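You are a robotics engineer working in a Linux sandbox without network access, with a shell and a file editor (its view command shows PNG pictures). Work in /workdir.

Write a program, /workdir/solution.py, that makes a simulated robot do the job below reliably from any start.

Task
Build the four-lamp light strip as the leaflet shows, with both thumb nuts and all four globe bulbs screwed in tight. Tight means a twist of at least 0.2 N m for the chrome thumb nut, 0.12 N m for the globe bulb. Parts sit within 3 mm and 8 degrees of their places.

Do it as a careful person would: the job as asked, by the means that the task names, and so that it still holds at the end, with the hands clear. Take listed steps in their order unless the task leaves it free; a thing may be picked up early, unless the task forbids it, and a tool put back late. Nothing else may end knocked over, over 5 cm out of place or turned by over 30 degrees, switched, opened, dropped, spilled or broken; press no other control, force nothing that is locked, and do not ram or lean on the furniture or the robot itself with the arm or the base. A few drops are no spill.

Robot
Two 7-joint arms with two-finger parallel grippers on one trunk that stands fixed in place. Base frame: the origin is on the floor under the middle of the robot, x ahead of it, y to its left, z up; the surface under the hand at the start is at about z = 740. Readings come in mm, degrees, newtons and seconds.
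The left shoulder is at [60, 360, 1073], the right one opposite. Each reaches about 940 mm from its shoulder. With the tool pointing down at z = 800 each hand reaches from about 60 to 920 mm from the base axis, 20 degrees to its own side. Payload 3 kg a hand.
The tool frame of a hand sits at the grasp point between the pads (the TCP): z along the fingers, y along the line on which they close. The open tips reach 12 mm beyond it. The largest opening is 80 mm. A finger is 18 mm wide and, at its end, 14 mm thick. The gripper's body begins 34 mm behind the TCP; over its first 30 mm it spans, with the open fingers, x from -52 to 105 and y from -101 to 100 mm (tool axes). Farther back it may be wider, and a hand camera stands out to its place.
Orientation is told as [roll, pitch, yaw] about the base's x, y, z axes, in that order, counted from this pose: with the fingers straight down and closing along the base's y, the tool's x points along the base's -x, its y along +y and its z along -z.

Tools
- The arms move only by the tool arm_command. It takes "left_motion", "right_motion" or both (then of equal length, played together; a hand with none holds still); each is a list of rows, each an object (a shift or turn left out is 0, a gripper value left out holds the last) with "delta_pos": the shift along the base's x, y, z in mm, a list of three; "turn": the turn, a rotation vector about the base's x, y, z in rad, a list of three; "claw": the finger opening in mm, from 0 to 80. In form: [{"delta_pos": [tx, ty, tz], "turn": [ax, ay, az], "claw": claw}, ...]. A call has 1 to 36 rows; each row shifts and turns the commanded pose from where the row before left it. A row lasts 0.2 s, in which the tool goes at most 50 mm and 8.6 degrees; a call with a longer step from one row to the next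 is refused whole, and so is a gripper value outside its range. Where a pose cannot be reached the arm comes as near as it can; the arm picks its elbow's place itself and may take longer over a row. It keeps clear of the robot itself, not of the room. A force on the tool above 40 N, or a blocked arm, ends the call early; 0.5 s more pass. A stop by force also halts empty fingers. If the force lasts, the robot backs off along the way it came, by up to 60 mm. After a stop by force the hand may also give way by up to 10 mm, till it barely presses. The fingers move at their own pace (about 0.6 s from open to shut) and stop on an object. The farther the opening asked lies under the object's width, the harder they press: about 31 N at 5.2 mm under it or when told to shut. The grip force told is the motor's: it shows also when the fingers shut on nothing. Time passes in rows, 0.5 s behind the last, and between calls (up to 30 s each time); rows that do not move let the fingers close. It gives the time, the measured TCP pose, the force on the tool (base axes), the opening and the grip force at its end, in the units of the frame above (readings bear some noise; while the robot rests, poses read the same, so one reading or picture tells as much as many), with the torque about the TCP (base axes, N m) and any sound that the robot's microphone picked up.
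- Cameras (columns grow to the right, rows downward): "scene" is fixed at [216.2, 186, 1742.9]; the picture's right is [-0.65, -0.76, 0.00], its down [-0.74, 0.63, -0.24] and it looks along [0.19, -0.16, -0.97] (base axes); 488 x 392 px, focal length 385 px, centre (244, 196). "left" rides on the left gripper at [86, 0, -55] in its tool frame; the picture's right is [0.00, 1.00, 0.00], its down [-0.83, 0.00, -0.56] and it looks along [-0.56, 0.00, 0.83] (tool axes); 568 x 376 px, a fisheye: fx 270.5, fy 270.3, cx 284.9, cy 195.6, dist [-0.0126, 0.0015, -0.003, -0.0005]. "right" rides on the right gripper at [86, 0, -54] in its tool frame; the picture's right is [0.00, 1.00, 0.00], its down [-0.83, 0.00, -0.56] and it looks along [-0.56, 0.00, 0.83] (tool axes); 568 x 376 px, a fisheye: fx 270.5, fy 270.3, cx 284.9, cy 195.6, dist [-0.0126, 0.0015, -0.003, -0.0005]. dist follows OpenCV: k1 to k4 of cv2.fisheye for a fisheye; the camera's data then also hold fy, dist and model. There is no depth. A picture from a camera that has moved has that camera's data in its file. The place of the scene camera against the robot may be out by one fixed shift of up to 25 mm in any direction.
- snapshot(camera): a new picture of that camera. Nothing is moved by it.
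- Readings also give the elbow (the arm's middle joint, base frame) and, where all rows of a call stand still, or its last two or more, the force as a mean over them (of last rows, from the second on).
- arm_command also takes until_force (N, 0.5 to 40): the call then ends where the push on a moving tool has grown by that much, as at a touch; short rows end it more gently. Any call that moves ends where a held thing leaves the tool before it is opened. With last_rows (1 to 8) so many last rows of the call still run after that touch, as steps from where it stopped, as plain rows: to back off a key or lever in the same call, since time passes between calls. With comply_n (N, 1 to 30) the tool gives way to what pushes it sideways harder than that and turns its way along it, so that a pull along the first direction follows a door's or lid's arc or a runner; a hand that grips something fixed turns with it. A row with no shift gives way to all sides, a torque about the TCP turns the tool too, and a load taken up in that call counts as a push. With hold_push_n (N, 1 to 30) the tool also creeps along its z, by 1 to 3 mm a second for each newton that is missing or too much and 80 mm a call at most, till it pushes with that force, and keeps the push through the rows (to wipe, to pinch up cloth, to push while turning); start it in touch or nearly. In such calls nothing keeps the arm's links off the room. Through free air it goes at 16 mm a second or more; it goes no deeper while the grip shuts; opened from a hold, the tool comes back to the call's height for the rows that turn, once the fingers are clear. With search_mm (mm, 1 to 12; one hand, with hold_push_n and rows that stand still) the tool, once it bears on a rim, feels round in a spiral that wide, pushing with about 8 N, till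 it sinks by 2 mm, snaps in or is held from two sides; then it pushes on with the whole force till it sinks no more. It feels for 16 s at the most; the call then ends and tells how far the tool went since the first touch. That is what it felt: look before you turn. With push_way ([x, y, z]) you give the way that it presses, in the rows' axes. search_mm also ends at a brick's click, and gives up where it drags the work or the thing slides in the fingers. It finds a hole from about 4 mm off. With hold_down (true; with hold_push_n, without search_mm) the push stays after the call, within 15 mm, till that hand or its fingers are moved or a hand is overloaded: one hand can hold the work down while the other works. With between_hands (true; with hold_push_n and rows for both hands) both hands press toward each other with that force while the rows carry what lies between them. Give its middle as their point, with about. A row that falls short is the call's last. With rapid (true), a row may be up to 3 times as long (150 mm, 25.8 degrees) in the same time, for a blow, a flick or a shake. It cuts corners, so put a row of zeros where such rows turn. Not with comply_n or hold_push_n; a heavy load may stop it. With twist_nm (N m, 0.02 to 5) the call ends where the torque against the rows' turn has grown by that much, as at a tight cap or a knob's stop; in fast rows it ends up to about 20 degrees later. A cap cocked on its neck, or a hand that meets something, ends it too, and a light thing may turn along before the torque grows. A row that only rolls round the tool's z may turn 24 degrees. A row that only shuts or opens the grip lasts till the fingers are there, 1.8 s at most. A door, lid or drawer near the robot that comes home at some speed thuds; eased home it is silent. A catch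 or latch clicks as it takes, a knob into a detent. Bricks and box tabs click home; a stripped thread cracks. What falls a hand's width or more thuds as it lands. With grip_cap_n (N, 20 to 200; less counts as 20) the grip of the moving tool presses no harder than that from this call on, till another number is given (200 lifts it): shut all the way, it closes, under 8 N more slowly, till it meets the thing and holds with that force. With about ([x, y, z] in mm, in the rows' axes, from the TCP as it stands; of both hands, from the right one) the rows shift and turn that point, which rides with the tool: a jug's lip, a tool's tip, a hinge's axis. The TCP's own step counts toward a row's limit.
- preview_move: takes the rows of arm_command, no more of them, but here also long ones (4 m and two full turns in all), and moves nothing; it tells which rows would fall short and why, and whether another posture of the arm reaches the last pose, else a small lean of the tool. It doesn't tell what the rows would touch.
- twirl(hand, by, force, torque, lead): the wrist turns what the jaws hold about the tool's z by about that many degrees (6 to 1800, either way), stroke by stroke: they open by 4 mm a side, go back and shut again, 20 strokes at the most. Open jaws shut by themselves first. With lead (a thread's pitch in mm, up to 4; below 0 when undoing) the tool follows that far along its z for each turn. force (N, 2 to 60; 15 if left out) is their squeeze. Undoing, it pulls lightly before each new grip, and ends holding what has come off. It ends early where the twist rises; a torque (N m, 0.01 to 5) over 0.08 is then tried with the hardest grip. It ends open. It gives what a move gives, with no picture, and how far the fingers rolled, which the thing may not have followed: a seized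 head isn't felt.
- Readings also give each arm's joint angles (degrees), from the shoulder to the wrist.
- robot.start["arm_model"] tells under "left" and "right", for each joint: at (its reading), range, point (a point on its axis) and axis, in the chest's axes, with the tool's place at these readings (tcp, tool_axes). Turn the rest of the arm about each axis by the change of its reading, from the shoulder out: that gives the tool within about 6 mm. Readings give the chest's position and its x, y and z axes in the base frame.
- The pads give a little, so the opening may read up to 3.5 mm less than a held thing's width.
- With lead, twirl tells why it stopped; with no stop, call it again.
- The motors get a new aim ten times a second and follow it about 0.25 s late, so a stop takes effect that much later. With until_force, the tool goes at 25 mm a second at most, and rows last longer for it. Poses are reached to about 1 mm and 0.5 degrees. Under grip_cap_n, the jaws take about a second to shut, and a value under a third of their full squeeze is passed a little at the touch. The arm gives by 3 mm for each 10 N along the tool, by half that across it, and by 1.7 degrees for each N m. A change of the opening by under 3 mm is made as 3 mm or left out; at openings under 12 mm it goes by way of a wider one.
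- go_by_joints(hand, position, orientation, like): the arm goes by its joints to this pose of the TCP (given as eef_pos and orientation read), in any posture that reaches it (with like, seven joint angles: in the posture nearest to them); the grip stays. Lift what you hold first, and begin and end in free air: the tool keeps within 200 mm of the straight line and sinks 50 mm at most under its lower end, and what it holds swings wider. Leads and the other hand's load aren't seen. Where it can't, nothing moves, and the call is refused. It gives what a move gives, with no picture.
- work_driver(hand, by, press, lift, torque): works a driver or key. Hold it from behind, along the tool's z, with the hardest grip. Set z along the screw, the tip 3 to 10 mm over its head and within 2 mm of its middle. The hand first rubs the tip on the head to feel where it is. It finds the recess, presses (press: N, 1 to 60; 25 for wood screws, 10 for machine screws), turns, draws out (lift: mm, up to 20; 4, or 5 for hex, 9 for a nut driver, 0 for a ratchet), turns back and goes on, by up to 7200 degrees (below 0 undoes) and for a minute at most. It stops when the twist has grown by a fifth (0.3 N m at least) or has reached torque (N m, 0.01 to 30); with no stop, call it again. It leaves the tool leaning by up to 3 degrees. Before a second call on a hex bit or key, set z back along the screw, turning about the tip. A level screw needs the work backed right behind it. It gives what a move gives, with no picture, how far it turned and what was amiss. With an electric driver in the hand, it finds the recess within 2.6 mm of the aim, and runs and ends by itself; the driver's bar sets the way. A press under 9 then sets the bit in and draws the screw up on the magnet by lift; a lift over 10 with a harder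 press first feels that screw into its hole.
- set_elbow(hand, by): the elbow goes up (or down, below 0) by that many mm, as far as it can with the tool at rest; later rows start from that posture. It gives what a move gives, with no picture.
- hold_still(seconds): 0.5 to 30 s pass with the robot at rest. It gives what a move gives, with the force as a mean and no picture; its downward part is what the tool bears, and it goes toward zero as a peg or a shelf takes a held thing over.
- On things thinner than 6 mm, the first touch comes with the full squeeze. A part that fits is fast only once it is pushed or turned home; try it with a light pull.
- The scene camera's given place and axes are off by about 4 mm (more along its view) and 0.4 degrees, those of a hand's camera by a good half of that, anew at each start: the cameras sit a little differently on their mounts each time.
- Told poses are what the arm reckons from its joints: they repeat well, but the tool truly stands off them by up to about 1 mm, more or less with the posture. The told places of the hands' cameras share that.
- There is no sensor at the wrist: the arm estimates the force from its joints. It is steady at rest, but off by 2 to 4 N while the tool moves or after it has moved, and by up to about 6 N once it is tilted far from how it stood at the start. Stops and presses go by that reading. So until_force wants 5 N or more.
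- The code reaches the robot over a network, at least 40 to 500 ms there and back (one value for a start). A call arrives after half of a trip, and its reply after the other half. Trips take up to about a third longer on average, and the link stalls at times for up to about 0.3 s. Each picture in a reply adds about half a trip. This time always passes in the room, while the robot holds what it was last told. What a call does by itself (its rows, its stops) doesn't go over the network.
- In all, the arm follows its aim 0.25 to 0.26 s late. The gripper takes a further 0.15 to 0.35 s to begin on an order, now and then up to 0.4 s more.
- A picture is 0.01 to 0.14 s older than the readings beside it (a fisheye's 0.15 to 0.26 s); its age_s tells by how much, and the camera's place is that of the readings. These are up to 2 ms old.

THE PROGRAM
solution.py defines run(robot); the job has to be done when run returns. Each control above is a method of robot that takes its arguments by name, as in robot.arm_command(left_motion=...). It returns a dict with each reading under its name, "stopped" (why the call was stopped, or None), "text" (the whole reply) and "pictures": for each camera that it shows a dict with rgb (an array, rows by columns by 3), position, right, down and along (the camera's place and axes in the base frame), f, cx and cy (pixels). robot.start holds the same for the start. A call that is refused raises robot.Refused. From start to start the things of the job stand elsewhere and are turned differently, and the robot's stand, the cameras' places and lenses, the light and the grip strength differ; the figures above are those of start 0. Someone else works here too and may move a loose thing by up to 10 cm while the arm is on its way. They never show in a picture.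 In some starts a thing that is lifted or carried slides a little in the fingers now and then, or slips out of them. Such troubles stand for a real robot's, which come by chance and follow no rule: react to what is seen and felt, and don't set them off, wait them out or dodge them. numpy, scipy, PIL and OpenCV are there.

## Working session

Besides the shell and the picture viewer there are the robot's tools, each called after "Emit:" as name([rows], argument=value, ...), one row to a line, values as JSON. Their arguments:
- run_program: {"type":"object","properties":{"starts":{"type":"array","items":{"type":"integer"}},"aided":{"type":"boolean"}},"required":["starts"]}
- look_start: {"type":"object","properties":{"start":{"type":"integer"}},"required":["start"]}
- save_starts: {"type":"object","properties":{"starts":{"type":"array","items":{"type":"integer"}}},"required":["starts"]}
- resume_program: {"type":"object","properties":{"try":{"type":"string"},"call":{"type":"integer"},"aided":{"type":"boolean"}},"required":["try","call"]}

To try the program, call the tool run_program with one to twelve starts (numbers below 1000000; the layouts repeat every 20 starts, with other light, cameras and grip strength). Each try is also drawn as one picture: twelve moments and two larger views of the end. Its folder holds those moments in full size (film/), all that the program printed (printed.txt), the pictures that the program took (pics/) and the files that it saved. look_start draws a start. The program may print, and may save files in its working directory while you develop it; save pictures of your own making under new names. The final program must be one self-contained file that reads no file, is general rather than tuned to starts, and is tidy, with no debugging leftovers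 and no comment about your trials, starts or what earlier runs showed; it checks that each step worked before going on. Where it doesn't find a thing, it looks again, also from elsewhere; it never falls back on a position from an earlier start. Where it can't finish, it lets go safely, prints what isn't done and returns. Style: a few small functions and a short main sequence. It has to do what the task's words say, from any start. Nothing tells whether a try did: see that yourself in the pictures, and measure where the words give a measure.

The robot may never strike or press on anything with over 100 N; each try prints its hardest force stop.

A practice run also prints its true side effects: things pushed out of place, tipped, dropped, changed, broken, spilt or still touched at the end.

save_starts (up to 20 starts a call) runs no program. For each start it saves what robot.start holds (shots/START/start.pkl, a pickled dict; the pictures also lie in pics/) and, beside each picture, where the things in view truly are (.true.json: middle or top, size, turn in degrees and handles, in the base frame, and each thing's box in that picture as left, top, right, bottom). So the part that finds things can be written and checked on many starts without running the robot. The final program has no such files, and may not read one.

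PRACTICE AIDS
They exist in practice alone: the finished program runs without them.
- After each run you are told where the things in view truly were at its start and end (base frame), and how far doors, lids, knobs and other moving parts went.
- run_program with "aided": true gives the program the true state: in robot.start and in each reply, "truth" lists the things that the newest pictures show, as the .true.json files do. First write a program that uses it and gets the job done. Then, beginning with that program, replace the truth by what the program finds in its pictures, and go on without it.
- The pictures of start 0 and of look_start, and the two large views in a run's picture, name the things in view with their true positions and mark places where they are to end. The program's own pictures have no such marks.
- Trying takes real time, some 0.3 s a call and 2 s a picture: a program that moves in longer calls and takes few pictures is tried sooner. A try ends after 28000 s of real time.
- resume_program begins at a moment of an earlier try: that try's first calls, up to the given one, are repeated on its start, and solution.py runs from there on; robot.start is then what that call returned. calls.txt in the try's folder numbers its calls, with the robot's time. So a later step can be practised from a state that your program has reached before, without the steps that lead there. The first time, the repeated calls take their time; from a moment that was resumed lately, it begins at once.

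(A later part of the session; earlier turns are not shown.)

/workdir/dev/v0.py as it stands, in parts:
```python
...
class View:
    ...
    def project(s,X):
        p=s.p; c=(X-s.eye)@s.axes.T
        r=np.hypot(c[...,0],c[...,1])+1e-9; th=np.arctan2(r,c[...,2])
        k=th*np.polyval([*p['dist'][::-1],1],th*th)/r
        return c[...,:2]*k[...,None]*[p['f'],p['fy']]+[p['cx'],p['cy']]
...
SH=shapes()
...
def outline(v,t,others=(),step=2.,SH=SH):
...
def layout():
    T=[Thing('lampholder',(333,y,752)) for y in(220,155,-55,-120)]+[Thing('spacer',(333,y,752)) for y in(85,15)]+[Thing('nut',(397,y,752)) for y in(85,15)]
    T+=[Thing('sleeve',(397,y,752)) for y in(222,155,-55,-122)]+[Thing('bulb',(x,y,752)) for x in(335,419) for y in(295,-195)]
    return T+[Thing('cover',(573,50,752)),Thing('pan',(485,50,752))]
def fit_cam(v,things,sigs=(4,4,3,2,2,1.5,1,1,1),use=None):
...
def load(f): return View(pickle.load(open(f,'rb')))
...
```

Emit:
run_program(starts=[0,1,2,3,4,5])

```text
start 0: the program ran to its end; ended at 94 s after 94 calls; force stops 0; side effects: none; picture: runs/011_start0/film.png
truly, at the start (base frame, mm): porcelain lampholder middle [333.0, 220.0, 775.0], turned -90.0 degrees; brass lamp sleeve middle [397.0, 222.0, 764.0], turned -90.0 degrees; porcelain lampholder middle [333.0, 155.0, 775.0], turned -90.0 degrees; brass lamp sleeve middle [397.0, 155.0, 764.0], turned -90.0 degrees; porcelain lampholder middle [333.0, -55.0, 775.0], turned -90.0 degrees; brass lamp sleeve middle [397.0, -55.0, 764.0], turned -90.0 degrees; porcelain lampholder middle [333.0, -120.0, 775.0], turned -90.0 degrees; brass lamp sleeve middle [397.0, -122.0, 764.0], turned -90.0 degrees; black spacer middle [333.0, 85.0, 762.0], turned -90.0 degrees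; black spacer middle [333.0, 15.0, 762.0], turned -90.0 degrees; chrome lamp cover middle [573.0, 50.0, 762.0], turned -90.0 degrees; chrome thumb nut middle [397.0, 85.0, 761.0], turned -90.0 degrees; chrome thumb nut middle [397.0, 15.0, 761.0], turned -90.0 degrees; globe bulb middle [335.0, 295.0, 789.0], turned -90.0 degrees; globe bulb middle [419.0, 295.0, 789.0], turned -90.0 degrees; globe bulb middle [335.0, -195.0, 789.0], turned -90.0 degrees
truly, at the end (base frame, mm): porcelain lampholder middle [333.0, 220.0, 775.0], turned -90.0 degrees; brass lamp sleeve middle [397.0, 222.0, 764.0], turned -90.0 degrees; porcelain lampholder middle [333.0, 155.0, 775.0], turned -90.0 degrees; brass lamp sleeve middle [397.0, 155.0, 764.0], turned -90.0 degrees; porcelain lampholder middle [333.0, -55.0, 775.0], turned -90.0 degrees; brass lamp sleeve middle [397.0, -55.0, 764.0], turned -90.0 degrees; porcelain lampholder middle [333.0, -120.0, 775.0], turned -90.0 degrees; brass lamp sleeve middle [397.0, -122.0, 764.0], turned -90.0 degrees; black spacer middle [333.0, 85.0, 762.0], turned -90.0 degrees; black spacer middle [333.0, 15.0, 762.0], turned -90.0 degrees; chrome lamp cover middle [573.0, 50.0, 762.0], turned -90.0 degrees; chrome thumb nut middle [397.0, 85.0, 761.0], turned -90.0 degrees; chrome thumb nut middle [397.0, 15.0, 761.0], turned -90.0 degrees; globe bulb middle [335.0, 295.0, 789.0], turned -90.0 degrees; globe bulb middle [419.0, 295.0, 789.0], turned -90.0 degrees; globe bulb middle [335.0, -195.0, 789.0], turned -90.0 degrees

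start 1: the program ran to its end; ended at 125 s after 94 calls; force stops 0; side effects: none; picture: runs/011_start1/film.png
truly, at the start (base frame, mm): porcelain lampholder middle [333.0, 220.0, 775.0], turned -90.0 degrees; brass lamp sleeve middle [397.0, 222.0, 764.0], turned -90.0 degrees; porcelain lampholder middle [333.0, 155.0, 775.0], turned -90.0 degrees; brass lamp sleeve middle [397.0, 155.0, 764.0], turned -90.0 degrees; porcelain lampholder middle [333.0, -55.0, 775.0], turned -90.0 degrees; brass lamp sleeve middle [397.0, -55.0, 764.0], turned -90.0 degrees; porcelain lampholder middle [333.0, -120.0, 775.0], turned -90.0 degrees; brass lamp sleeve middle [397.0, -122.0, 764.0], turned -90.0 degrees; black spacer middle [333.0, 85.0, 762.0], turned -90.0 degrees; black spacer middle [333.0, 15.0, 762.0], turned -90.0 degrees; chrome lamp cover middle [573.0, 50.0, 762.0], turned -90.0 degrees; chrome thumb nut middle [397.0, 85.0, 761.0], turned -90.0 degrees; chrome thumb nut middle [397.0, 15.0, 761.0], turned -90.0 degrees; globe bulb middle [335.0, 295.0, 789.0], turned -90.0 degrees; globe bulb middle [419.0, 295.0, 789.0], turned -90.0 degrees; globe bulb middle [335.0, -195.0, 789.0], turned -90.0 degrees
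truly, at the end (base frame, mm): porcelain lampholder middle [333.0, 220.0, 775.0], turned -90.0 degrees; brass lamp sleeve middle [397.0, 222.0, 764.0], turned -90.0 degrees; porcelain lampholder middle [333.0, 155.0, 775.0], turned -90.0 degrees; brass lamp sleeve middle [397.0, 155.0, 764.0], turned -90.0 degrees; porcelain lampholder middle [333.0, -55.0, 775.0], turned -90.0 degrees; brass lamp sleeve middle [397.0, -55.0, 764.0], turned -90.0 degrees; porcelain lampholder middle [333.0, -120.0, 775.0], turned -90.0 degrees; brass lamp sleeve middle [397.0, -122.0, 764.0], turned -90.0 degrees; black spacer middle [333.0, 85.0, 762.0], turned -90.0 degrees; black spacer middle [333.0, 15.0, 762.0], turned -90.0 degrees; chrome lamp cover middle [573.0, 50.0, 762.0], turned -90.0 degrees; chrome thumb nut middle [397.0, 85.0, 761.0], turned -90.0 degrees; chrome thumb nut middle [397.0, 15.0, 761.0], turned -90.0 degrees; globe bulb middle [335.0, 295.0, 789.0], turned -90.0 degrees; globe bulb middle [419.0, 295.0, 789.0], turned -90.0 degrees; globe bulb middle [335.0, -195.0, 789.0], turned -90.0 degrees

start 2: the program ran to its end; ended at 104 s after 94 calls; force stops 0; side effects: none; picture: runs/011_start2/film.png
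truly, at the start (base frame, mm): porcelain lampholder middle [333.0, 220.0, 775.0], turned -90.0 degrees; brass lamp sleeve middle [397.0, 222.0, 764.0], turned -90.0 degrees; porcelain lampholder middle [333.0, 155.0, 775.0], turned -90.0 degrees; brass lamp sleeve middle [397.0, 155.0, 764.0], turned -90.0 degrees; porcelain lampholder middle [333.0, -55.0, 775.0], turned -90.0 degrees; brass lamp sleeve middle [397.0, -55.0, 764.0], turned -90.0 degrees; porcelain lampholder middle [333.0, -120.0, 775.0], turned -90.0 degrees; brass lamp sleeve middle [397.0, -122.0, 764.0], turned -90.0 degrees; black spacer middle [333.0, 85.0, 762.0], turned -90.0 degrees; black spacer middle [333.0, 15.0, 762.0], turned -90.0 degrees; chrome lamp cover middle [573.0, 50.0, 762.0], turned -90.0 degrees; chrome thumb nut middle [397.0, 85.0, 761.0], turned -90.0 degrees; chrome thumb nut middle [397.0, 15.0, 761.0], turned -90.0 degrees; globe bulb middle [335.0, 295.0, 789.0], turned -90.0 degrees; globe bulb middle [419.0, 295.0, 789.0], turned -90.0 degrees; globe bulb middle [335.0, -195.0, 789.0], turned -90.0 degrees
truly, at the end (base frame, mm): porcelain lampholder middle [333.0, 220.0, 775.0], turned -90.0 degrees; brass lamp sleeve middle [397.0, 222.0, 764.0], turned -90.0 degrees; porcelain lampholder middle [333.0, 155.0, 775.0], turned -90.0 degrees; brass lamp sleeve middle [397.0, 155.0, 764.0], turned -90.0 degrees; porcelain lampholder middle [359.0, -40.0, 775.0], turned -85.0 degrees; brass lamp sleeve middle [397.0, -55.0, 764.0], turned -90.0 degrees; porcelain lampholder middle [333.0, -120.0, 775.0], turned -90.0 degrees; brass lamp sleeve middle [397.0, -122.0, 764.0], turned -90.0 degrees; black spacer middle [333.0, 85.0, 762.0], turned -90.0 degrees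; black spacer middle [333.0, 15.0, 762.0], turned -90.0 degrees; chrome lamp cover middle [573.0, 50.0, 762.0], turned -90.0 degrees; chrome thumb nut middle [397.0, 85.0, 761.0], turned -90.0 degrees; chrome thumb nut middle [397.0, 15.0, 761.0], turned -90.0 degrees; globe bulb middle [335.0, 295.0, 789.0], turned -90.0 degrees; globe bulb middle [419.0, 295.0, 789.0], turned -90.0 degrees; globe bulb middle [335.0, -195.0, 789.0], turned -90.0 degrees

start 3: the program ran to its end; ended at 100 s after 94 calls; force stops 0; side effects: none; picture: runs/011_start3/film.png
truly, at the start (base frame, mm): porcelain lampholder middle [333.0, 220.0, 775.0], turned -90.0 degrees; brass lamp sleeve middle [397.0, 222.0, 764.0], turned -90.0 degrees; porcelain lampholder middle [333.0, 155.0, 775.0], turned -90.0 degrees; brass lamp sleeve middle [397.0, 155.0, 764.0], turned -90.0 degrees; porcelain lampholder middle [333.0, -55.0, 775.0], turned -90.0 degrees; brass lamp sleeve middle [397.0, -55.0, 764.0], turned -90.0 degrees; porcelain lampholder middle [333.0, -120.0, 775.0], turned -90.0 degrees; brass lamp sleeve middle [397.0, -122.0, 764.0], turned -90.0 degrees; black spacer middle [333.0, 85.0, 762.0], turned -90.0 degrees; black spacer middle [333.0, 15.0, 762.0], turned -90.0 degrees; chrome lamp cover middle [573.0, 50.0, 762.0], turned -90.0 degrees; chrome thumb nut middle [397.0, 85.0, 761.0], turned -90.0 degrees; chrome thumb nut middle [397.0, 15.0, 761.0], turned -90.0 degrees; globe bulb middle [335.0, 295.0, 789.0], turned -90.0 degrees; globe bulb middle [419.0, 295.0, 789.0], turned -90.0 degrees; globe bulb middle [335.0, -195.0, 789.0], turned -90.0 degrees
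truly, at the end (base frame, mm): porcelain lampholder middle [333.0, 220.0, 775.0], turned -90.0 degrees; brass lamp sleeve middle [397.0, 222.0, 764.0], turned -90.0 degrees; porcelain lampholder middle [333.0, 155.0, 775.0], turned -90.0 degrees; brass lamp sleeve middle [397.0, 155.0, 764.0], turned -90.0 degrees; porcelain lampholder middle [333.0, -55.0, 775.0], turned -90.0 degrees; brass lamp sleeve middle [397.0, -55.0, 764.0], turned -90.0 degrees; porcelain lampholder middle [333.0, -120.0, 775.0], turned -90.0 degrees; brass lamp sleeve middle [397.0, -122.0, 764.0], turned -90.0 degrees; black spacer middle [333.0, 85.0, 762.0], turned -90.0 degrees; black spacer middle [333.0, 15.0, 762.0], turned -90.0 degrees; chrome lamp cover middle [573.0, 50.0, 762.0], turned -90.0 degrees; chrome thumb nut middle [397.0, 85.0, 761.0], turned -90.0 degrees; chrome thumb nut middle [397.0, 15.0, 761.0], turned -90.0 degrees; globe bulb middle [335.0, 295.0, 789.0], turned -90.0 degrees; globe bulb middle [419.0, 295.0, 789.0], turned -90.0 degrees; globe bulb middle [335.0, -195.0, 789.0], turned -90.0 degrees

start 4: the program ran to its end; ended at 101 s after 94 calls; force stops 0; side effects: none; picture: runs/011_start4/film.png
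truly, at the start (base frame, mm): porcelain lampholder middle [333.0, 220.0, 775.0], turned -90.0 degrees; brass lamp sleeve middle [397.0, 222.0, 764.0], turned -90.0 degrees; porcelain lampholder middle [333.0, 155.0, 775.0], turned -90.0 degrees; brass lamp sleeve middle [397.0, 155.0, 764.0], turned -90.0 degrees; porcelain lampholder middle [333.0, -55.0, 775.0], turned -90.0 degrees; brass lamp sleeve middle [397.0, -55.0, 764.0], turned -90.0 degrees; porcelain lampholder middle [333.0, -120.0, 775.0], turned -90.0 degrees; brass lamp sleeve middle [397.0, -122.0, 764.0], turned -90.0 degrees; black spacer middle [333.0, 85.0, 762.0], turned -90.0 degrees; black spacer middle [333.0, 15.0, 762.0], turned -90.0 degrees; chrome lamp cover middle [573.0, 50.0, 762.0], turned -90.0 degrees; chrome thumb nut middle [397.0, 85.0, 761.0], turned -90.0 degrees; chrome thumb nut middle [397.0, 15.0, 761.0], turned -90.0 degrees; globe bulb middle [335.0, 295.0, 789.0], turned -90.0 degrees; globe bulb middle [419.0, 295.0, 789.0], turned -90.0 degrees; globe bulb middle [335.0, -195.0, 789.0], turned -90.0 degrees
truly, at the end (base frame, mm): porcelain lampholder middle [333.0, 220.0, 775.0], turned -90.0 degrees; brass lamp sleeve middle [397.0, 222.0, 764.0], turned -90.0 degrees; porcelain lampholder middle [333.0, 155.0, 775.0], turned -90.0 degrees; brass lamp sleeve middle [397.0, 155.0, 764.0], turned -90.0 degrees; porcelain lampholder middle [333.0, -55.0, 775.0], turned -90.0 degrees; brass lamp sleeve middle [397.0, -55.0, 764.0], turned -90.0 degrees; porcelain lampholder middle [333.0, -120.0, 775.0], turned -90.0 degrees; brass lamp sleeve middle [397.0, -122.0, 764.0], turned -90.0 degrees; black spacer middle [333.0, 85.0, 762.0], turned -90.0 degrees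; black spacer middle [333.0, 15.0, 762.0], turned -90.0 degrees; chrome lamp cover middle [573.0, 50.0, 762.0], turned -90.0 degrees; chrome thumb nut middle [397.0, 85.0, 761.0], turned -90.0 degrees; chrome thumb nut middle [397.0, 15.0, 761.0], turned -90.0 degrees; globe bulb middle [335.0, 295.0, 789.0], turned -90.0 degrees; globe bulb middle [419.0, 295.0, 789.0], turned -90.0 degrees; globe bulb middle [335.0, -195.0, 789.0], turned -90.0 degrees

start 5: the program ran to its end; ended at 120 s after 94 calls; force stops 0; side effects: none; picture: runs/011_start5/film.png
truly, at the start (base frame, mm): porcelain lampholder middle [333.0, 220.0, 775.0], turned -90.0 degrees; brass lamp sleeve middle [397.0, 222.0, 764.0], turned -90.0 degrees; porcelain lampholder middle [333.0, 155.0, 775.0], turned -90.0 degrees; brass lamp sleeve middle [397.0, 155.0, 764.0], turned -90.0 degrees; porcelain lampholder middle [333.0, -55.0, 775.0], turned -90.0 degrees; brass lamp sleeve middle [397.0, -55.0, 764.0], turned -90.0 degrees; porcelain lampholder middle [333.0, -120.0, 775.0], turned -90.0 degrees; brass lamp sleeve middle [397.0, -122.0, 764.0], turned -90.0 degrees; black spacer middle [333.0, 85.0, 762.0], turned -90.0 degrees; black spacer middle [333.0, 15.0, 762.0], turned -90.0 degrees; chrome lamp cover middle [573.0, 50.0, 762.0], turned -90.0 degrees; chrome thumb nut middle [397.0, 85.0, 761.0], turned -90.0 degrees; chrome thumb nut middle [397.0, 15.0, 761.0], turned -90.0 degrees; globe bulb middle [335.0, 295.0, 789.0], turned -90.0 degrees; globe bulb middle [419.0, 295.0, 789.0], turned -90.0 degrees; globe bulb middle [335.0, -195.0, 789.0], turned -90.0 degrees
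truly, at the end (base frame, mm): porcelain lampholder middle [333.0, 220.0, 775.0], turned -90.0 degrees; brass lamp sleeve middle [397.0, 222.0, 764.0], turned -90.0 degrees; porcelain lampholder middle [333.0, 155.0, 775.0], turned -90.0 degrees; brass lamp sleeve middle [397.0, 155.0, 764.0], turned -90.0 degrees; porcelain lampholder middle [333.0, -55.0, 775.0], turned -90.0 degrees; brass lamp sleeve middle [397.0, -55.0, 764.0], turned -90.0 degrees; porcelain lampholder middle [333.0, -120.0, 775.0], turned -90.0 degrees; brass lamp sleeve middle [397.0, -122.0, 764.0], turned -90.0 degrees; black spacer middle [333.0, 85.0, 762.0], turned -90.0 degrees; black spacer middle [333.0, 15.0, 762.0], turned -90.0 degrees; chrome lamp cover middle [573.0, 50.0, 762.0], turned -90.0 degrees; chrome thumb nut middle [397.0, 85.0, 761.0], turned -90.0 degrees; chrome thumb nut middle [397.0, 15.0, 761.0], turned -90.0 degrees; globe bulb middle [335.0, 295.0, 789.0], turned -90.0 degrees; globe bulb middle [419.0, 295.0, 789.0], turned -90.0 degrees; globe bulb middle [335.0, -195.0, 789.0], turned -90.0 degrees
```

```bash
cd /workdir; python3 - <<'E'
import re
s=open('dev/v0.py').read()
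s=re.sub(r"D=dict\(lh_b.*?pitch=105\)","""D=dict(lh_b=12.9,lh_bh=9.3,lh_r=11.3,lh_h=45,lh_i=7.6, sp_r=7.85,sp_h=19.7,sp_i=3.25, n_r=12,n_h=13.4,n_d=10.5,n_z0=6,n_z1=19.5, sl_r=16.9,sl_h=23.4,sl_i=12.27,
 b_r=25.1,b_z=50,b_s=7, c_l=210,c_w=29.1,c_h=21.1,c_r=12.25,c_s=3.5, p_l=205.3,p_w=24.9,p_h=3.7,p_o=16.4,p_i=13.7,p_z=10,p_s=2.8,p_sz=40,pitch=105)""",s,flags=re.S)
open('dev/v0.py','w').write(s)
E
cat > dev/t3.py <<'E'
import sys,time; sys.path.insert(0,'dev')
from v0 import *
T=layout()
for r in sys.argv[1:]:
  print(r)
  for f in sorted(glob.glob(f'runs/{r}/shot_*.pkl')):
    v=load(f); a,b=fit_cam(v,T,(4,4,3,2,1.5,1,1,1,1))
    # apparent error of a point 60 mm under the TCP, in tool axes (mount frame)
    X=v.tcp+v.R@[0,0,60]; c=v.axes@(X-v.eye); e=v.R.T@(v.eye0+v.axes0.T@c-X)
    print(f[-13:-4],v.tcp,np.array(v.p['state']['left_orientation']),'err tool',e,'rot',b, 'told cam',v.R.T@(v.eye0-v.tcp))
print(v.p['keys'])
E
python3 dev/t3.py 011_start1 > tmp/o1 & python3 dev/t3.py 011_start4 > tmp/o2; wait; cat tmp/o1 tmp/o2
```

```text
011_start1
_000_rest [ 520.4    1.2 1100.2] [-0.2 21.8 -0.2] err tool [-3.27 -1.03  6.1 ] rot [-0.19 -0.15 -0.3 ] told cam [ 85.14  -0.09 -53.72]
_001_rest [480.3 200.5 980. ] [ 0.  15.1  0. ] err tool [-3.07 -0.42  6.18] rot [-0.1  -0.13 -0.35] told cam [ 85.03   0.3  -53.7 ]
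_002_rest [479.8 -99.7 980.7] [-0.1 15.2  0.1] err tool [-2.99 -0.79  6.51] rot [-0.17 -0.18 -0.31] told cam [ 84.97   0.43 -53.39]
003_quick [484.7  50.6 900.2] [-0.1  0.2 -0.1] err tool [-2.41 -0.73  6.29] rot [-0.08 -0.1  -0.35] told cam [ 85.29  -0.24 -53.4 ]
_004_rest [484.7  49.8 900. ] [ 0.   0.2 -0.1] err tool [-2.47 -0.68  6.36] rot [-0.06 -0.06 -0.32] told cam [ 85.29   0.45 -53.5 ]
_005_long [484.7  49.8 900. ] [ 0.   0.2 -0.1] err tool [-2.51 -0.65  6.27] rot [-0.07 -0.07 -0.32] told cam [ 85.29   0.45 -53.6 ]
006_quick [485.   49.5 899.9] [  0.1   0.  -90.1] err tool [-2.68  0.66  6.45] rot [ 0.01 -0.07 -0.29] told cam [ 86.1   -0.06 -53.4 ]
_007_rest [485.   49.6 899.9] [  0.1  -0.1 -89.9] err tool [-2.61  0.68  6.51] rot [-0.   -0.01 -0.34] told cam [ 85.91   0.14 -53.55]
_008_long [485.   49.6 899.9] [  0.1  -0.1 -89.9] err tool [-2.6   0.68  6.51] rot [ 0.   -0.02 -0.34] told cam [ 85.91   0.14 -53.55]
_009_rest [484.5  49.9 900.3] [   0.2   -0.1 -179.8] err tool [-1.09  0.91  6.14] rot [-0.08 -0.12 -0.35] told cam [ 85.81  -0.31 -53.45]
_010_rest [485.   49.9 899.9] [ 0.1  0.2 60.1] err tool [-1.36 -1.36  6.4 ] rot [-0.02 -0.17 -0.37] told cam [ 85.11  -0.06 -53.6 ]
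_011_rest [499.8  50.2 900. ] [-0.2 25.1 -0.2] err tool [-2.62 -0.85  6.12] rot [-0.05 -0.13 -0.31] told cam [ 85.19  -0.08 -53.85]
_012_rest [400.1  50.5 880. ] [  0.  -15.   -0.2] err tool [-1.88 -0.81  6.36] rot [-0.13 -0.02 -0.28] told cam [ 85.77  -0.04 -53.52]
013_quick [332.7 154.9 859.9] [-0.2  0.  -0.3] err tool [-2.53 -0.68  6.18] rot [-0.05 -0.18 -0.35] told cam [ 85.2   -0.23 -53.7 ]
_014_rest [333.  154.6 860. ] [ 0.   0.1 -0.2] err tool [-2.37 -0.46  6.06] rot [-0.01 -0.08 -0.33] told cam [ 85.5    0.5  -53.45]
_015_long [333.  154.6 860. ] [ 0.   0.1 -0.2] err tool [-2.36 -0.47  6.05] rot [-0.01 -0.09 -0.33] told cam [ 85.5    0.5  -53.45]
_016_rest [333.  155.1 829.8] [ 0.   0.1 -0.2] err tool [-2.35 -0.73  6.06] rot [ 0.15  0.24 -0.17] told cam [ 85.59   0.2  -53.35]
_017_rest [332.7 155.8 788.2] [ 0.   0.1 -0.2] err tool [-2.53 -1.14  3.67] rot [0.35 0.6  0.12] told cam [ 85.59   0.   -53.75]
_018_rest [333.4 155.3 859.9] [ 0.   0.1 -0.2] err tool [-2.06 -0.91  6.21] rot [-0.01 -0.07 -0.31] told cam [ 85.79   0.1  -53.25]
_019_rest [485.1 102.8 860. ] [ 0.   0.1 -0.2] err tool [-2.46 -0.65  6.24] rot [-0.   -0.07 -0.34] told cam [ 85.39   0.   -53.65]
020_quick [485.6 102.3 815. ] [ 0.   0.1 -0.2] err tool [-2.21 -0.99  5.72] rot [-0.45 -0.15 -0.29] told cam [ 85.5    0.4  -53.45]
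_021_rest [485.4 102.4 815. ] [ 0.   0.1 -0.2] err tool [-2.28 -0.78  6.18] rot [-0.24 -0.06 -0.33] told cam [ 85.39   0.3  -53.35]
_022_long [485.4 102.4 815. ] [ 0.   0.1 -0.2] err tool [-2.3  -0.75  6.2 ] rot [-0.22 -0.06 -0.32] told cam [ 85.39   0.3  -53.35]
_023_rest [485.2 207.6 815.4] [ 0.   0.1 -0.2] err tool [-2.69 -0.51  6.46] rot [-0.11  0.   -0.35] told cam [ 85.49  -0.2  -53.25]
_024_rest [ 485.2 -107.   814.5] [ 0.   0.1 -0.2] err tool [-2.01 -0.71  6.12] rot [-0.14 -0.08 -0.32] told cam [ 85.29   0.1  -53.75]
_025_rest [ 485.1 -107.2  815.1] [  0.2   0.2 -89.8] err tool [-2.79  0.28  5.54] rot [-0.05  0.42 -0.01] told cam [ 85.59   0.08 -53.3 ]
_026_rest [484.9 155.3 815. ] [  0.   -0.1 -89.9] err tool [-2.5   0.99  5.46] rot [-0.03  0.31 -0.1 ] told cam [ 85.91   0.45 -53.75]
_027_rest [484.7  50.5 814.9] [  0.   -0.1 -89.9] err tool [-2.96  0.74  6.24] rot [ 0.04 -0.07 -0.39] told cam [ 85.41   0.25 -53.35]
_028_rest [573.2  50.9 815. ] [  0.   -0.1 -89.9] err tool [-1.32  0.71  4.26] rot [-1.13  0.34  0.15] told cam [ 85.81   0.25 -53.65]
_029_rest [573.1  50.2 859.7] [  0.   -0.1 -89.9] err tool [-2.57  0.87  6.55] rot [ 0.04  0.01 -0.33] told cam [ 85.81   0.25 -53.45]
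_030_rest [333.4 -54.8 860.3] [ -0.1  -0.1 -89.9] err tool [-2.54  0.46  6.11] rot [ 0.12 -0.04 -0.33] told cam [ 85.81   0.26 -53.35]
_031_rest [332.9 -54.8 860. ] [ 0.2  0.2 -0.1] err tool [-1.89 -0.81  6.26] rot [-0.04 -0.07 -0.28] told cam [ 85.39   0.34 -53.4 ]
_032_rest [396.8  15.4 829.8] [ 0.2  0.2 -0.2] err tool [-2.18 -0.58  6.08] rot [-0.04 -0.06 -0.31] told cam [ 85.29  -0.01 -53.6 ]
_033_rest [396.9  15.4 800.1] [ 0.2  0.2 -0.1] err tool [-2.09 -0.62  6.21] rot [-0.01 -0.05 -0.31] told cam [ 85.39   0.24 -53.3 ]
_034_rest [397.   15.5 899.7] [ 0.1  0.  -0.1] err tool [-1.93 -0.62  6.28] rot [-0.09 -0.06 -0.32] told cam [ 85.7    0.34 -53.4 ]
['stopped', 'text', 'taken', 'pictures']
011_start4
_000_rest [ 519.9    1.  1099.9] [-0.1 22.1  0.1] err tool [-1.38 -1.93 -0.58] rot [-0.5   0.02 -0.01] told cam [ 85.31   0.11 -54.08]
_001_rest [480.  200.9 979.9] [ 0.1 15.1  0. ] err tool [-0.63 -1.02 -0.65] rot [-0.34  0.08 -0.04] told cam [ 85.71   0.39 -53.93]
_002_rest [480.  -99.7 979.5] [ 0.1 15.1  0. ] err tool [-0.37 -1.29 -0.57] rot [-0.35  0.08  0.01] told cam [ 85.78   0.09 -53.81]
003_quick [484.6  50.5 900. ] [-0.1 -0.1 -0.2] err tool [-0.26 -0.96 -1.05] rot [-0.44 -0.15 -0.03] told cam [ 85.51   0.21 -54.15]
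_004_rest [484.6  50.  900.1] [ 0.1  0.  -0.1] err tool [-0.6  -1.07 -0.59] rot [-0.4   0.06 -0.02] told cam [ 85.4    0.45 -53.9 ]
_005_long [484.6  50.  900.1] [ 0.1  0.  -0.1] err tool [-0.58 -1.08 -0.57] rot [-0.39  0.06 -0.02] told cam [ 85.4    0.45 -53.9 ]
006_quick [484.5  49.9 900.3] [  0.1   0.2 -90.1] err tool [-0.82 -0.79 -0.57] rot [-0.13  0.04  0.2 ] told cam [ 85.99  -0.26 -53.5 ]
_007_rest [484.5  49.9 900.4] [  0.1   0.2 -89.8] err tool [-0.84 -0.72 -0.66] rot [-0.11  0.18  0.02] told cam [ 85.89  -0.01 -53.6 ]
_008_long [484.5  49.9 900.4] [  0.1   0.2 -89.8] err tool [-0.84 -0.72 -0.68] rot [-0.11  0.17  0.02] told cam [ 85.89  -0.01 -53.6 ]
_009_rest [484.7  50.4 900.1] [  0.    0.  179.9] err tool [-0.38 -0.13 -0.79] rot [-0.13 -0.02 -0.07] told cam [ 85.8   -0.15 -53.5 ]
_010_rest [484.5  50.3 900.4] [-0.1 -0.2 60. ] err tool [ 0.36 -0.95 -0.21] rot [-0.28 -0.04 -0.06] told cam [ 85.62   0.13 -53.3 ]
_011_rest [500.   50.9 900.3] [-0.1 24.8  0. ] err tool [-0.4  -1.08 -0.54] rot [-0.32  0.06 -0.03] told cam [ 85.5    0.21 -53.69]
_012_rest [399.9  50.3 879.7] [ -0.2 -14.9  -0.2] err tool [ 0.06 -0.98 -0.69] rot [-0.38  0.14  0.07] told cam [ 85.81  -0.03 -53.98]
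013_quick [332.6 154.9 859.9] [-0.5 -0.2 -0.3] err tool [-0.44 -0.62 -0.07] rot [-0.45 -0.21 -0.16] told cam [ 85.52   0.18 -53.6 ]
_014_rest [332.8 155.  859.8] [-0.2 -0.1 -0.2] err tool [-0.22 -0.94 -0.82] rot [-0.31  0.1   0.05] told cam [ 85.91   0.21 -53.75]
_015_long [332.8 155.  859.8] [-0.2 -0.1 -0.2] err tool [-0.15 -0.96 -0.83] rot [-0.3   0.1   0.04] told cam [ 86.01   0.21 -53.75]
_016_rest [332.7 155.3 829.9] [-0.2 -0.1 -0.2] err tool [-0.1  -1.01 -0.64] rot [-0.31  0.11  0.01] told cam [ 85.71   0.01 -53.75]
_017_rest [333.  155.8 787.9] [-0.2 -0.1 -0.2] err tool [-0.43 -0.89 -0.7 ] rot [-0.28  0.14  0.01] told cam [ 85.51   0.01 -53.75]
_018_rest [332.6 155.  860.3] [-0.2 -0.1 -0.2] err tool [-0.27 -0.87 -0.75] rot [-0.3   0.1   0.05] told cam [ 85.71   0.31 -53.65]
_019_rest [485.  103.  860.4] [-0.2 -0.1 -0.2] err tool [-0.16 -0.91 -0.65] rot [-0.33  0.1   0.  ] told cam [ 85.91   0.11 -53.55]
020_quick [485.3 102.4 815.7] [-0.2 -0.1 -0.2] err tool [ 0.02 -1.34 -1.5 ] rot [-0.37  0.17 -0.03] told cam [ 85.71   0.31 -53.45]
_021_rest [485.1 102.7 815.2] [-0.2 -0.1 -0.2] err tool [-0.2  -0.97 -0.77] rot [-0.38  0.13 -0.  ] told cam [ 85.71   0.11 -53.85]
_022_long [485.1 102.7 815.2] [-0.2 -0.1 -0.2] err tool [-0.21 -0.97 -0.76] rot [-0.39  0.12 -0.  ] told cam [ 85.71   0.11 -53.85]
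_023_rest [484.9 207.7 814.9] [-0.2 -0.1 -0.2] err tool [-0.45 -0.75 -0.51] rot [-0.39  0.16  0.03] told cam [ 85.61   0.21 -53.65]
_024_rest [ 484.8 -106.9  815. ] [-0.1  0.  -0.1] err tool [ 0.11 -0.9  -0.47] rot [-0.47  0.05  0.02] told cam [ 85.8    0.06 -53.7 ]
_025_rest [ 484.9 -106.5  815. ] [  0.1  -0.2 -90. ] err tool [-1.1  -0.82 -0.76] rot [-0.12  0.27  0.06] told cam [ 85.61  -0.11 -53.8 ]
_026_rest [485.  155.6 815.1] [  0.1  -0.1 -90.1] err tool [-1.1  -0.4  -0.95] rot [-0.1   0.18 -0.05] told cam [ 85.81  -0.06 -53.75]
_027_rest [485.2  50.5 814.8] [  0.1  -0.2 -90. ] err tool [-0.99 -0.67 -1.01] rot [-0.07  0.17 -0.03] told cam [ 85.81  -0.11 -53.9 ]
_028_rest [572.8  50.7 815.1] [  0.1  -0.2 -90.1] err tool [-1.02 -0.4  -1.22] rot [-0.26  0.14 -0.01] told cam [ 85.81   0.04 -53.8 ]
_029_rest [572.8  50.7 859.4] [  0.1  -0.2 -90.1] err tool [-1.09 -0.78 -0.89] rot [-0.09  0.18  0.01] told cam [ 85.61  -0.26 -54.1 ]
_030_rest [333.1 -54.6 859.9] [  0.1  -0.2 -90. ] err tool [-0.73 -0.57 -0.78] rot [-0.03  0.15 -0.01] told cam [ 85.71   0.19 -53.8 ]
_031_rest [333.3 -54.2 859.7] [-0.2 -0.1 -0.1] err tool [-0.19 -0.91 -0.92] rot [-0.37  0.07  0.05] told cam [ 85.61   0.06 -53.95]
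_032_rest [396.5  15.8 829.6] [-0.2 -0.2 -0.1] err tool [-0.08 -0.78 -0.92] rot [-0.3   0.12  0.05] told cam [ 85.61   0.16 -54.  ]
_033_rest [396.7  15.7 799.5] [-0.1  0.  -0.1] err tool [-0.11 -0.71 -0.71] rot [-0.29  0.09  0.04] told cam [ 85.6    0.16 -53.7 ]
_034_rest [396.9  15.5 899.8] [-0.1  0.  -0.1] err tool [ 0.08 -0.93 -0.68] rot [-0.32  0.11  0.02] told cam [ 86.1    0.06 -53.7 ]
['stopped', 'text', 'taken', 'pictures']
```

```bash
cd /workdir; cat > dev/t4.py <<'E'
import sys,time; sys.path.insert(0,'dev')
from v0 import *
T=layout()
import matplotlib
E
python3 -c "import matplotlib" 2>&1 | tail -1
cat > dev/t4.py <<'E'
import sys,time; sys.path.insert(0,'dev')
from v0 import *
T=layout()
S={k:([s._replace(half=s.half-min(1.8,s.half.min()*.5)) for s in so],[]) for k,(so,m) in SH.items()}
for r in sorted(glob.glob('runs/009_*')+glob.glob('runs/010_*')):
    acc={}
    for f in sorted(glob.glob(r+'/shot_00[017]*.pkl')):
        v=load(f); fit_cam(v,T,(4,3,2))
        L=[(t.kind,outline(v,t,T,4,S)[1]) for t in T]
        L+=[('wood',v.project(np.array([[x,y,752.] for x in(440,365) for y in range(-100,200,10)]))),('table',v.project(np.array([[270,y,740.] for y in range(-100,200,10)])))]
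        for k,uv in L:
            uv=uv[(uv>0).all(1)&(uv<[567,375]).all(1)].round().astype(int)
            acc.setdefault(k,[]).append(v.rgb[uv[:,1],uv[:,0]])
    s=r[-7:]
    for k,c in acc.items():
        c=np.vstack(c)+8; w=(c[:,0]-c[:,2])/(c[:,0]+c[:,2]); g=(c[:,1]-c[:,0])/(c[:,1]+c[:,0]); val=c.max(1)
        q=lambda a:'%d..%d'%tuple(np.percentile(a,[15,85]))
        s+=f' |{k[:3]} w{q(w*100)} v{q(val)}'+(f' g{q(g*100)}' if k in('table','cover') else '')
    print(s)
E
python3 dev/t4.py; python3 - <<'E'
import pickle,glob
for f in sorted(glob.glob('/workdir/runs/011_start1/shot_0[01]*rest.pkl'))[3:8]:
    s=pickle.load(open(f,'rb'))['state']; print(s['left_orientation'],s['left_joint angles'],s.get("left joints allow a turn about the tool's z of"))
E
grep -h -E "LOST|MOVED|EMPTY" runs/009_*/printed.txt runs/010_*/printed.txt -H | cut -c1-150
```

```text
ModuleNotFoundError: No module named 'matplotlib'
_start1 |lam w0..5 v191..255 |spa w-4..31 v43..164 |nut w-1..17 v125..177 |sle w27..72 v128..245 |bul w-1..9 v171..256 |cov w-4..40 v122..213 g-16..1 |pan w-4..4 v168..256 |woo w16..22 v211..256 |tab w-10..-9 v142..157 g10..12
_start2 |lam w1..10 v180..250 |spa w0..44 v30..121 |nut w0..24 v112..172 |sle w37..79 v124..244 |bul w0..15 v157..255 |cov w0..43 v111..203 g-17..0 |pan w-2..7 v129..249 |woo w21..29 v210..240 |tab w-5..-4 v120..148 g7..9
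_start3 |lam w0..6 v195..260 |spa w-4..41 v34..129 |nut w-1..19 v132..195 |sle w27..77 v139..255 |bul w0..10 v181..260 |cov w-3..40 v135..238 g-16..1 |pan w-2..5 v145..261 |woo w19..24 v237..262 |tab w-8..-8 v134..160 g9..11
_start4 |lam w0..7 v161..218 |spa w-3..36 v26..109 |nut w-1..19 v108..152 |sle w31..75 v110..213 |bul w-1..10 v148..230 |cov w-3..41 v103..188 g-16..1 |pan w-4..4 v121..220 |woo w18..24 v184..209 |tab w-8..-7 v114..131 g9..11
_start5 |lam w1..7 v167..243 |spa w-2..39 v28..118 |nut w-1..21 v104..158 |sle w33..77 v114..235 |bul w0..12 v144..251 |cov w-2..41 v107..201 g-16..1 |pan w-3..6 v122..243 |woo w19..25 v196..227 |tab w-8..-7 v121..140 g9..11
_start6 |lam w3..9 v179..239 |spa w0..32 v52..121 |nut w2..24 v135..168 |sle w34..75 v128..230 |bul w0..14 v164..250 |cov w0..44 v127..207 g-18..0 |pan w0..6 v154..249 |woo w21..26 v213..233 |tab w-5..-4 v120..141 g8..9
start10 |lam w3..10 v181..247 |spa w0..37 v40..123 |nut w3..22 v129..169 |sle w37..75 v123..240 |bul w0..12 v161..252 |cov w0..44 v117..199 g-17..0 |pan w0..6 v146..248 |woo w23..28 v215..235 |tab w-4..-3 v122..144 g8..9
start11 |lam w1..9 v187..255 |spa w0..44 v38..126 |nut w1..24 v118..187 |sle w36..76 v134..243 |bul w0..12 v164..257 |cov w-1..43 v119..221 g-17..0 |pan w-2..7 v139..253 |woo w20..28 v214..257 |tab w-5..-4 v123..157 g8..10
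start12 |lam w1..8 v181..257 |spa w0..38 v30..123 |nut w1..22 v130..175 |sle w29..77 v131..255 |bul w0..13 v160..260 |cov w0..43 v127..210 g-17..0 |pan w-1..7 v133..260 |woo w20..25 v217..252 |tab w-6..-5 v115..160 g8..10
start13 |lam w5..11 v179..238 |spa w1..43 v32..115 |nut w3..24 v124..166 |sle w35..77 v128..234 |bul w2..16 v167..245 |cov w1..44 v118..196 g-17..0 |pan w1..9 v134..243 |woo w23..28 v211..233 |tab w-3..-2 v123..137 g8..9
start14 |lam w5..15 v198..260 |spa w5..46 v34..135 |nut w7..27 v131..176 |sle w34..79 v134..256 |bul w0..19 v163..259 |cov w0..49 v128..201 g-21..0 |pan w2..10 v144..260 |woo w26..31 v217..257 |tab w0..1 v119..150 g4..6
start15 |lam w1..7 v178..248 |spa w-4..35 v29..123 |nut w-1..16 v122..175 |sle w29..74 v126..240 |bul w0..10 v164..254 |cov w-3..39 v124..221 g-15..1 |pan w-3..5 v143..252 |woo w17..22 v209..236 |tab w-9..-8 v130..152 g9..11
start16 |lam w1..7 v175..250 |spa w-2..37 v31..127 |nut w0..21 v123..169 |sle w33..76 v123..246 |bul w0..10 v165..255 |cov w-2..41 v118..205 g-17..0 |pan w-2..5 v134..257 |woo w19..25 v212..238 |tab w-8..-7 v120..147 g9..10
start17 |lam w1..9 v151..229 |spa w-2..37 v20..106 |nut w0..25 v113..152 |sle w32..78 v107..231 |bul w0..11 v141..237 |cov w-1..42 v108..178 g-17..0 |pan w-2..5 v111..236 |woo w20..25 v189..214 |tab w-7..-6 v103..136 g8..10
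start22 |lam w2..10 v173..250 |spa w0..42 v32..128 |nut w1..26 v128..173 |sle w34..80 v125..240 |bul w0..13 v158..260 |cov w0..43 v125..209 g-17..0 |pan w0..6 v129..256 |woo w21..26 v218..237 |tab w-5..-4 v123..148 g7..9
_start7 |lam w1..8 v189..259 |spa w0..41 v34..132 |nut w0..24 v135..183 |sle w29..77 v135..254 |bul w0..12 v169..259 |cov w0..41 v129..214 g-15..1 |pan w-1..6 v141..260 |woo w19..25 v225..252 |tab w-6..-5 v139..165 g10..11
_start8 |lam w3..10 v186..250 |spa w0..42 v32..122 |nut w2..23 v128..175 |sle w33..78 v132..247 |bul w0..14 v165..254 |cov w0..44 v126..210 g-18..0 |pan w0..9 v144..253 |woo w21..26 v221..241 |tab w-4..-3 v127..151 g7..9
_start9 |lam w1..9 v171..231 |spa w0..43 v31..125 |nut w1..22 v113..170 |sle w33..78 v124..216 |bul w0..13 v157..231 |cov w0..44 v108..196 g-17..0 |pan w-2..6 v135..231 |woo w20..26 v193..233 |tab w-5..-4 v122..145 g8..10
[0.0, 0.2, -0.1] [21.4, 11.8, 14.5, 132.0, -4.7, 36.8, 39.3] [280.0, -80.0]
[0.1, -0.1, -89.9] [11.0, 12.6, 24.9, 132.0, -8.8, 36.8, -47.5] [190.0, -170.0]
[0.2, -0.1, -179.8] [-1.2, 14.2, 36.9, 131.9, -13.7, 37.4, -134.1] [100.0, -260.0]
[0.1, 0.2, 60.1] [28.4, 11.5, 7.6, 132.1, -2.2, 36.6, 97.6] [340.0, -20.0]
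[-0.2, 25.1, -0.2] [15.8, 23.8, 16.4, 111.8, 7.3, 66.9, 27.9] [280.0, -100.0]
runs/009_start1/printed.txt:MOVED bulb (419, -195) {'name': 'globe bulb', 'centre': [335.0, -194.0, 789.0], 'size': [50.0, 50.0, 75.0], 'yaw': -90.0, 
runs/009_start1/printed.txt:MOVED bulb (335, -195) {'name': 'globe bulb', 'centre': [484.0, -2.0, 829.0], 'size': [50.0, 50.0, 75.0], 'yaw': -90.0, 't
runs/009_start2/printed.txt:EMPTY t 32.3 [334.1 155.5 787.6] [0.  0.1 0. ] F [1.2, 0.2, -1.0] T [-0.06, 0.24, 0.18] op 0.0 28.5 []
runs/009_start2/printed.txt:MOVED bulb (419, -195) {'name': 'globe bulb', 'centre': [335.0, -195.0, 789.0], 'size': [50.0, 50.0, 75.0], 'yaw': -90.0, 
runs/009_start2/printed.txt:MOVED bulb (335, -195) {'name': 'globe bulb', 'centre': [485.0, -3.0, 829.0], 'size': [50.0, 50.0, 75.0], 'yaw': -90.0, 't
runs/009_start3/printed.txt:MOVED bulb (419, -195) {'name': 'globe bulb', 'centre': [335.0, -195.0, 789.0], 'size': [50.0, 50.0, 75.0], 'yaw': -90.0, 
runs/009_start3/printed.txt:MOVED bulb (335, -195) {'name': 'globe bulb', 'centre': [484.0, -3.0, 829.0], 'size': [50.0, 50.0, 75.0], 'yaw': -90.0, 't
runs/009_start4/printed.txt:LOST in lift t 48.5 [333.1 221.3 860.1] [ 0.1 -0.2 44.7] F [0.3, -2.2, -0.2] T [0.14, 0.03, -0.09] op 0.0 26.4 ['stopped i
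runs/009_start4/printed.txt:MOVED bulb (419, -195) {'name': 'globe bulb', 'centre': [335.0, -195.0, 789.0], 'size': [50.0, 50.0, 75.0], 'yaw': -90.0, 
runs/009_start4/printed.txt:MOVED bulb (335, -195) {'name': 'globe bulb', 'centre': [485.0, -3.0, 829.0], 'size': [50.0, 50.0, 75.0], 'yaw': -90.0, 't
runs/009_start5/printed.txt:LOST in lift t 187.1 [397.2  16.2 843. ] [0.2 0.1 0.2] F [0.3, -0.7, 1.3] T [0.1, 0.14, -0.07] op 0.0 26.8 ['stopped in ro
runs/009_start5/printed.txt:MOVED bulb (419, -195) {'name': 'globe bulb', 'centre': [335.0, -195.0, 789.0], 'size': [50.0, 50.0, 75.0], 'yaw': -90.0, 
runs/009_start5/printed.txt:MOVED bulb (335, -195) {'name': 'globe bulb', 'centre': [486.0, -2.0, 829.0], 'size': [50.0, 50.0, 75.0], 'yaw': -90.0, 't
runs/009_start6/printed.txt:MOVED bulb (419, -195) {'name': 'globe bulb', 'centre': [335.0, -195.0, 789.0], 'size': [50.0, 50.0, 75.0], 'yaw': -90.0, 
runs/009_start6/printed.txt:MOVED bulb (335, -195) {'name': 'globe bulb', 'centre': [485.0, -2.0, 829.0], 'size': [50.0, 50.0, 75.0], 'yaw': -90.0, 't
runs/010_start11/printed.txt:EMPTY lampholder 47.9
runs/010_start11/printed.txt:MOVED lampholder (333, 220) [324.0, 149.0, 775.0] -95.0 51.1
runs/010_start12/printed.txt:LOST lampholder lift dt 2.2 dz 65 [332.5 219.8 853.2] stopped in row 9 (
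runs/010_start15/printed.txt:LOST lampholder carry dt 4.4 dz 71 [477.  106.1 858.9] stopped in row 7 (
runs/010_start15/printed.txt:MOVED lampholder (333, 155) [333.0, 220.0, 775.0] -90.0 37.6
runs/010_start15/printed.txt:LOST lampholder lift dt 1.9 dz 57 [334.  220.6 844.7] stopped in row 8 (
runs/010_start15/printed.txt:MOVED lampholder (333, 220) [334.0, 218.0, 775.0] -90.0 53.8
runs/010_start17/printed.txt:LOST lampholder carry dt 4.7 dz 71 [485.5 102.6 859.4] stopped in row 7 (
runs/010_start17/printed.txt:MOVED lampholder (333, 155) [333.0, 220.0, 775.0] -90.0 40.8
```

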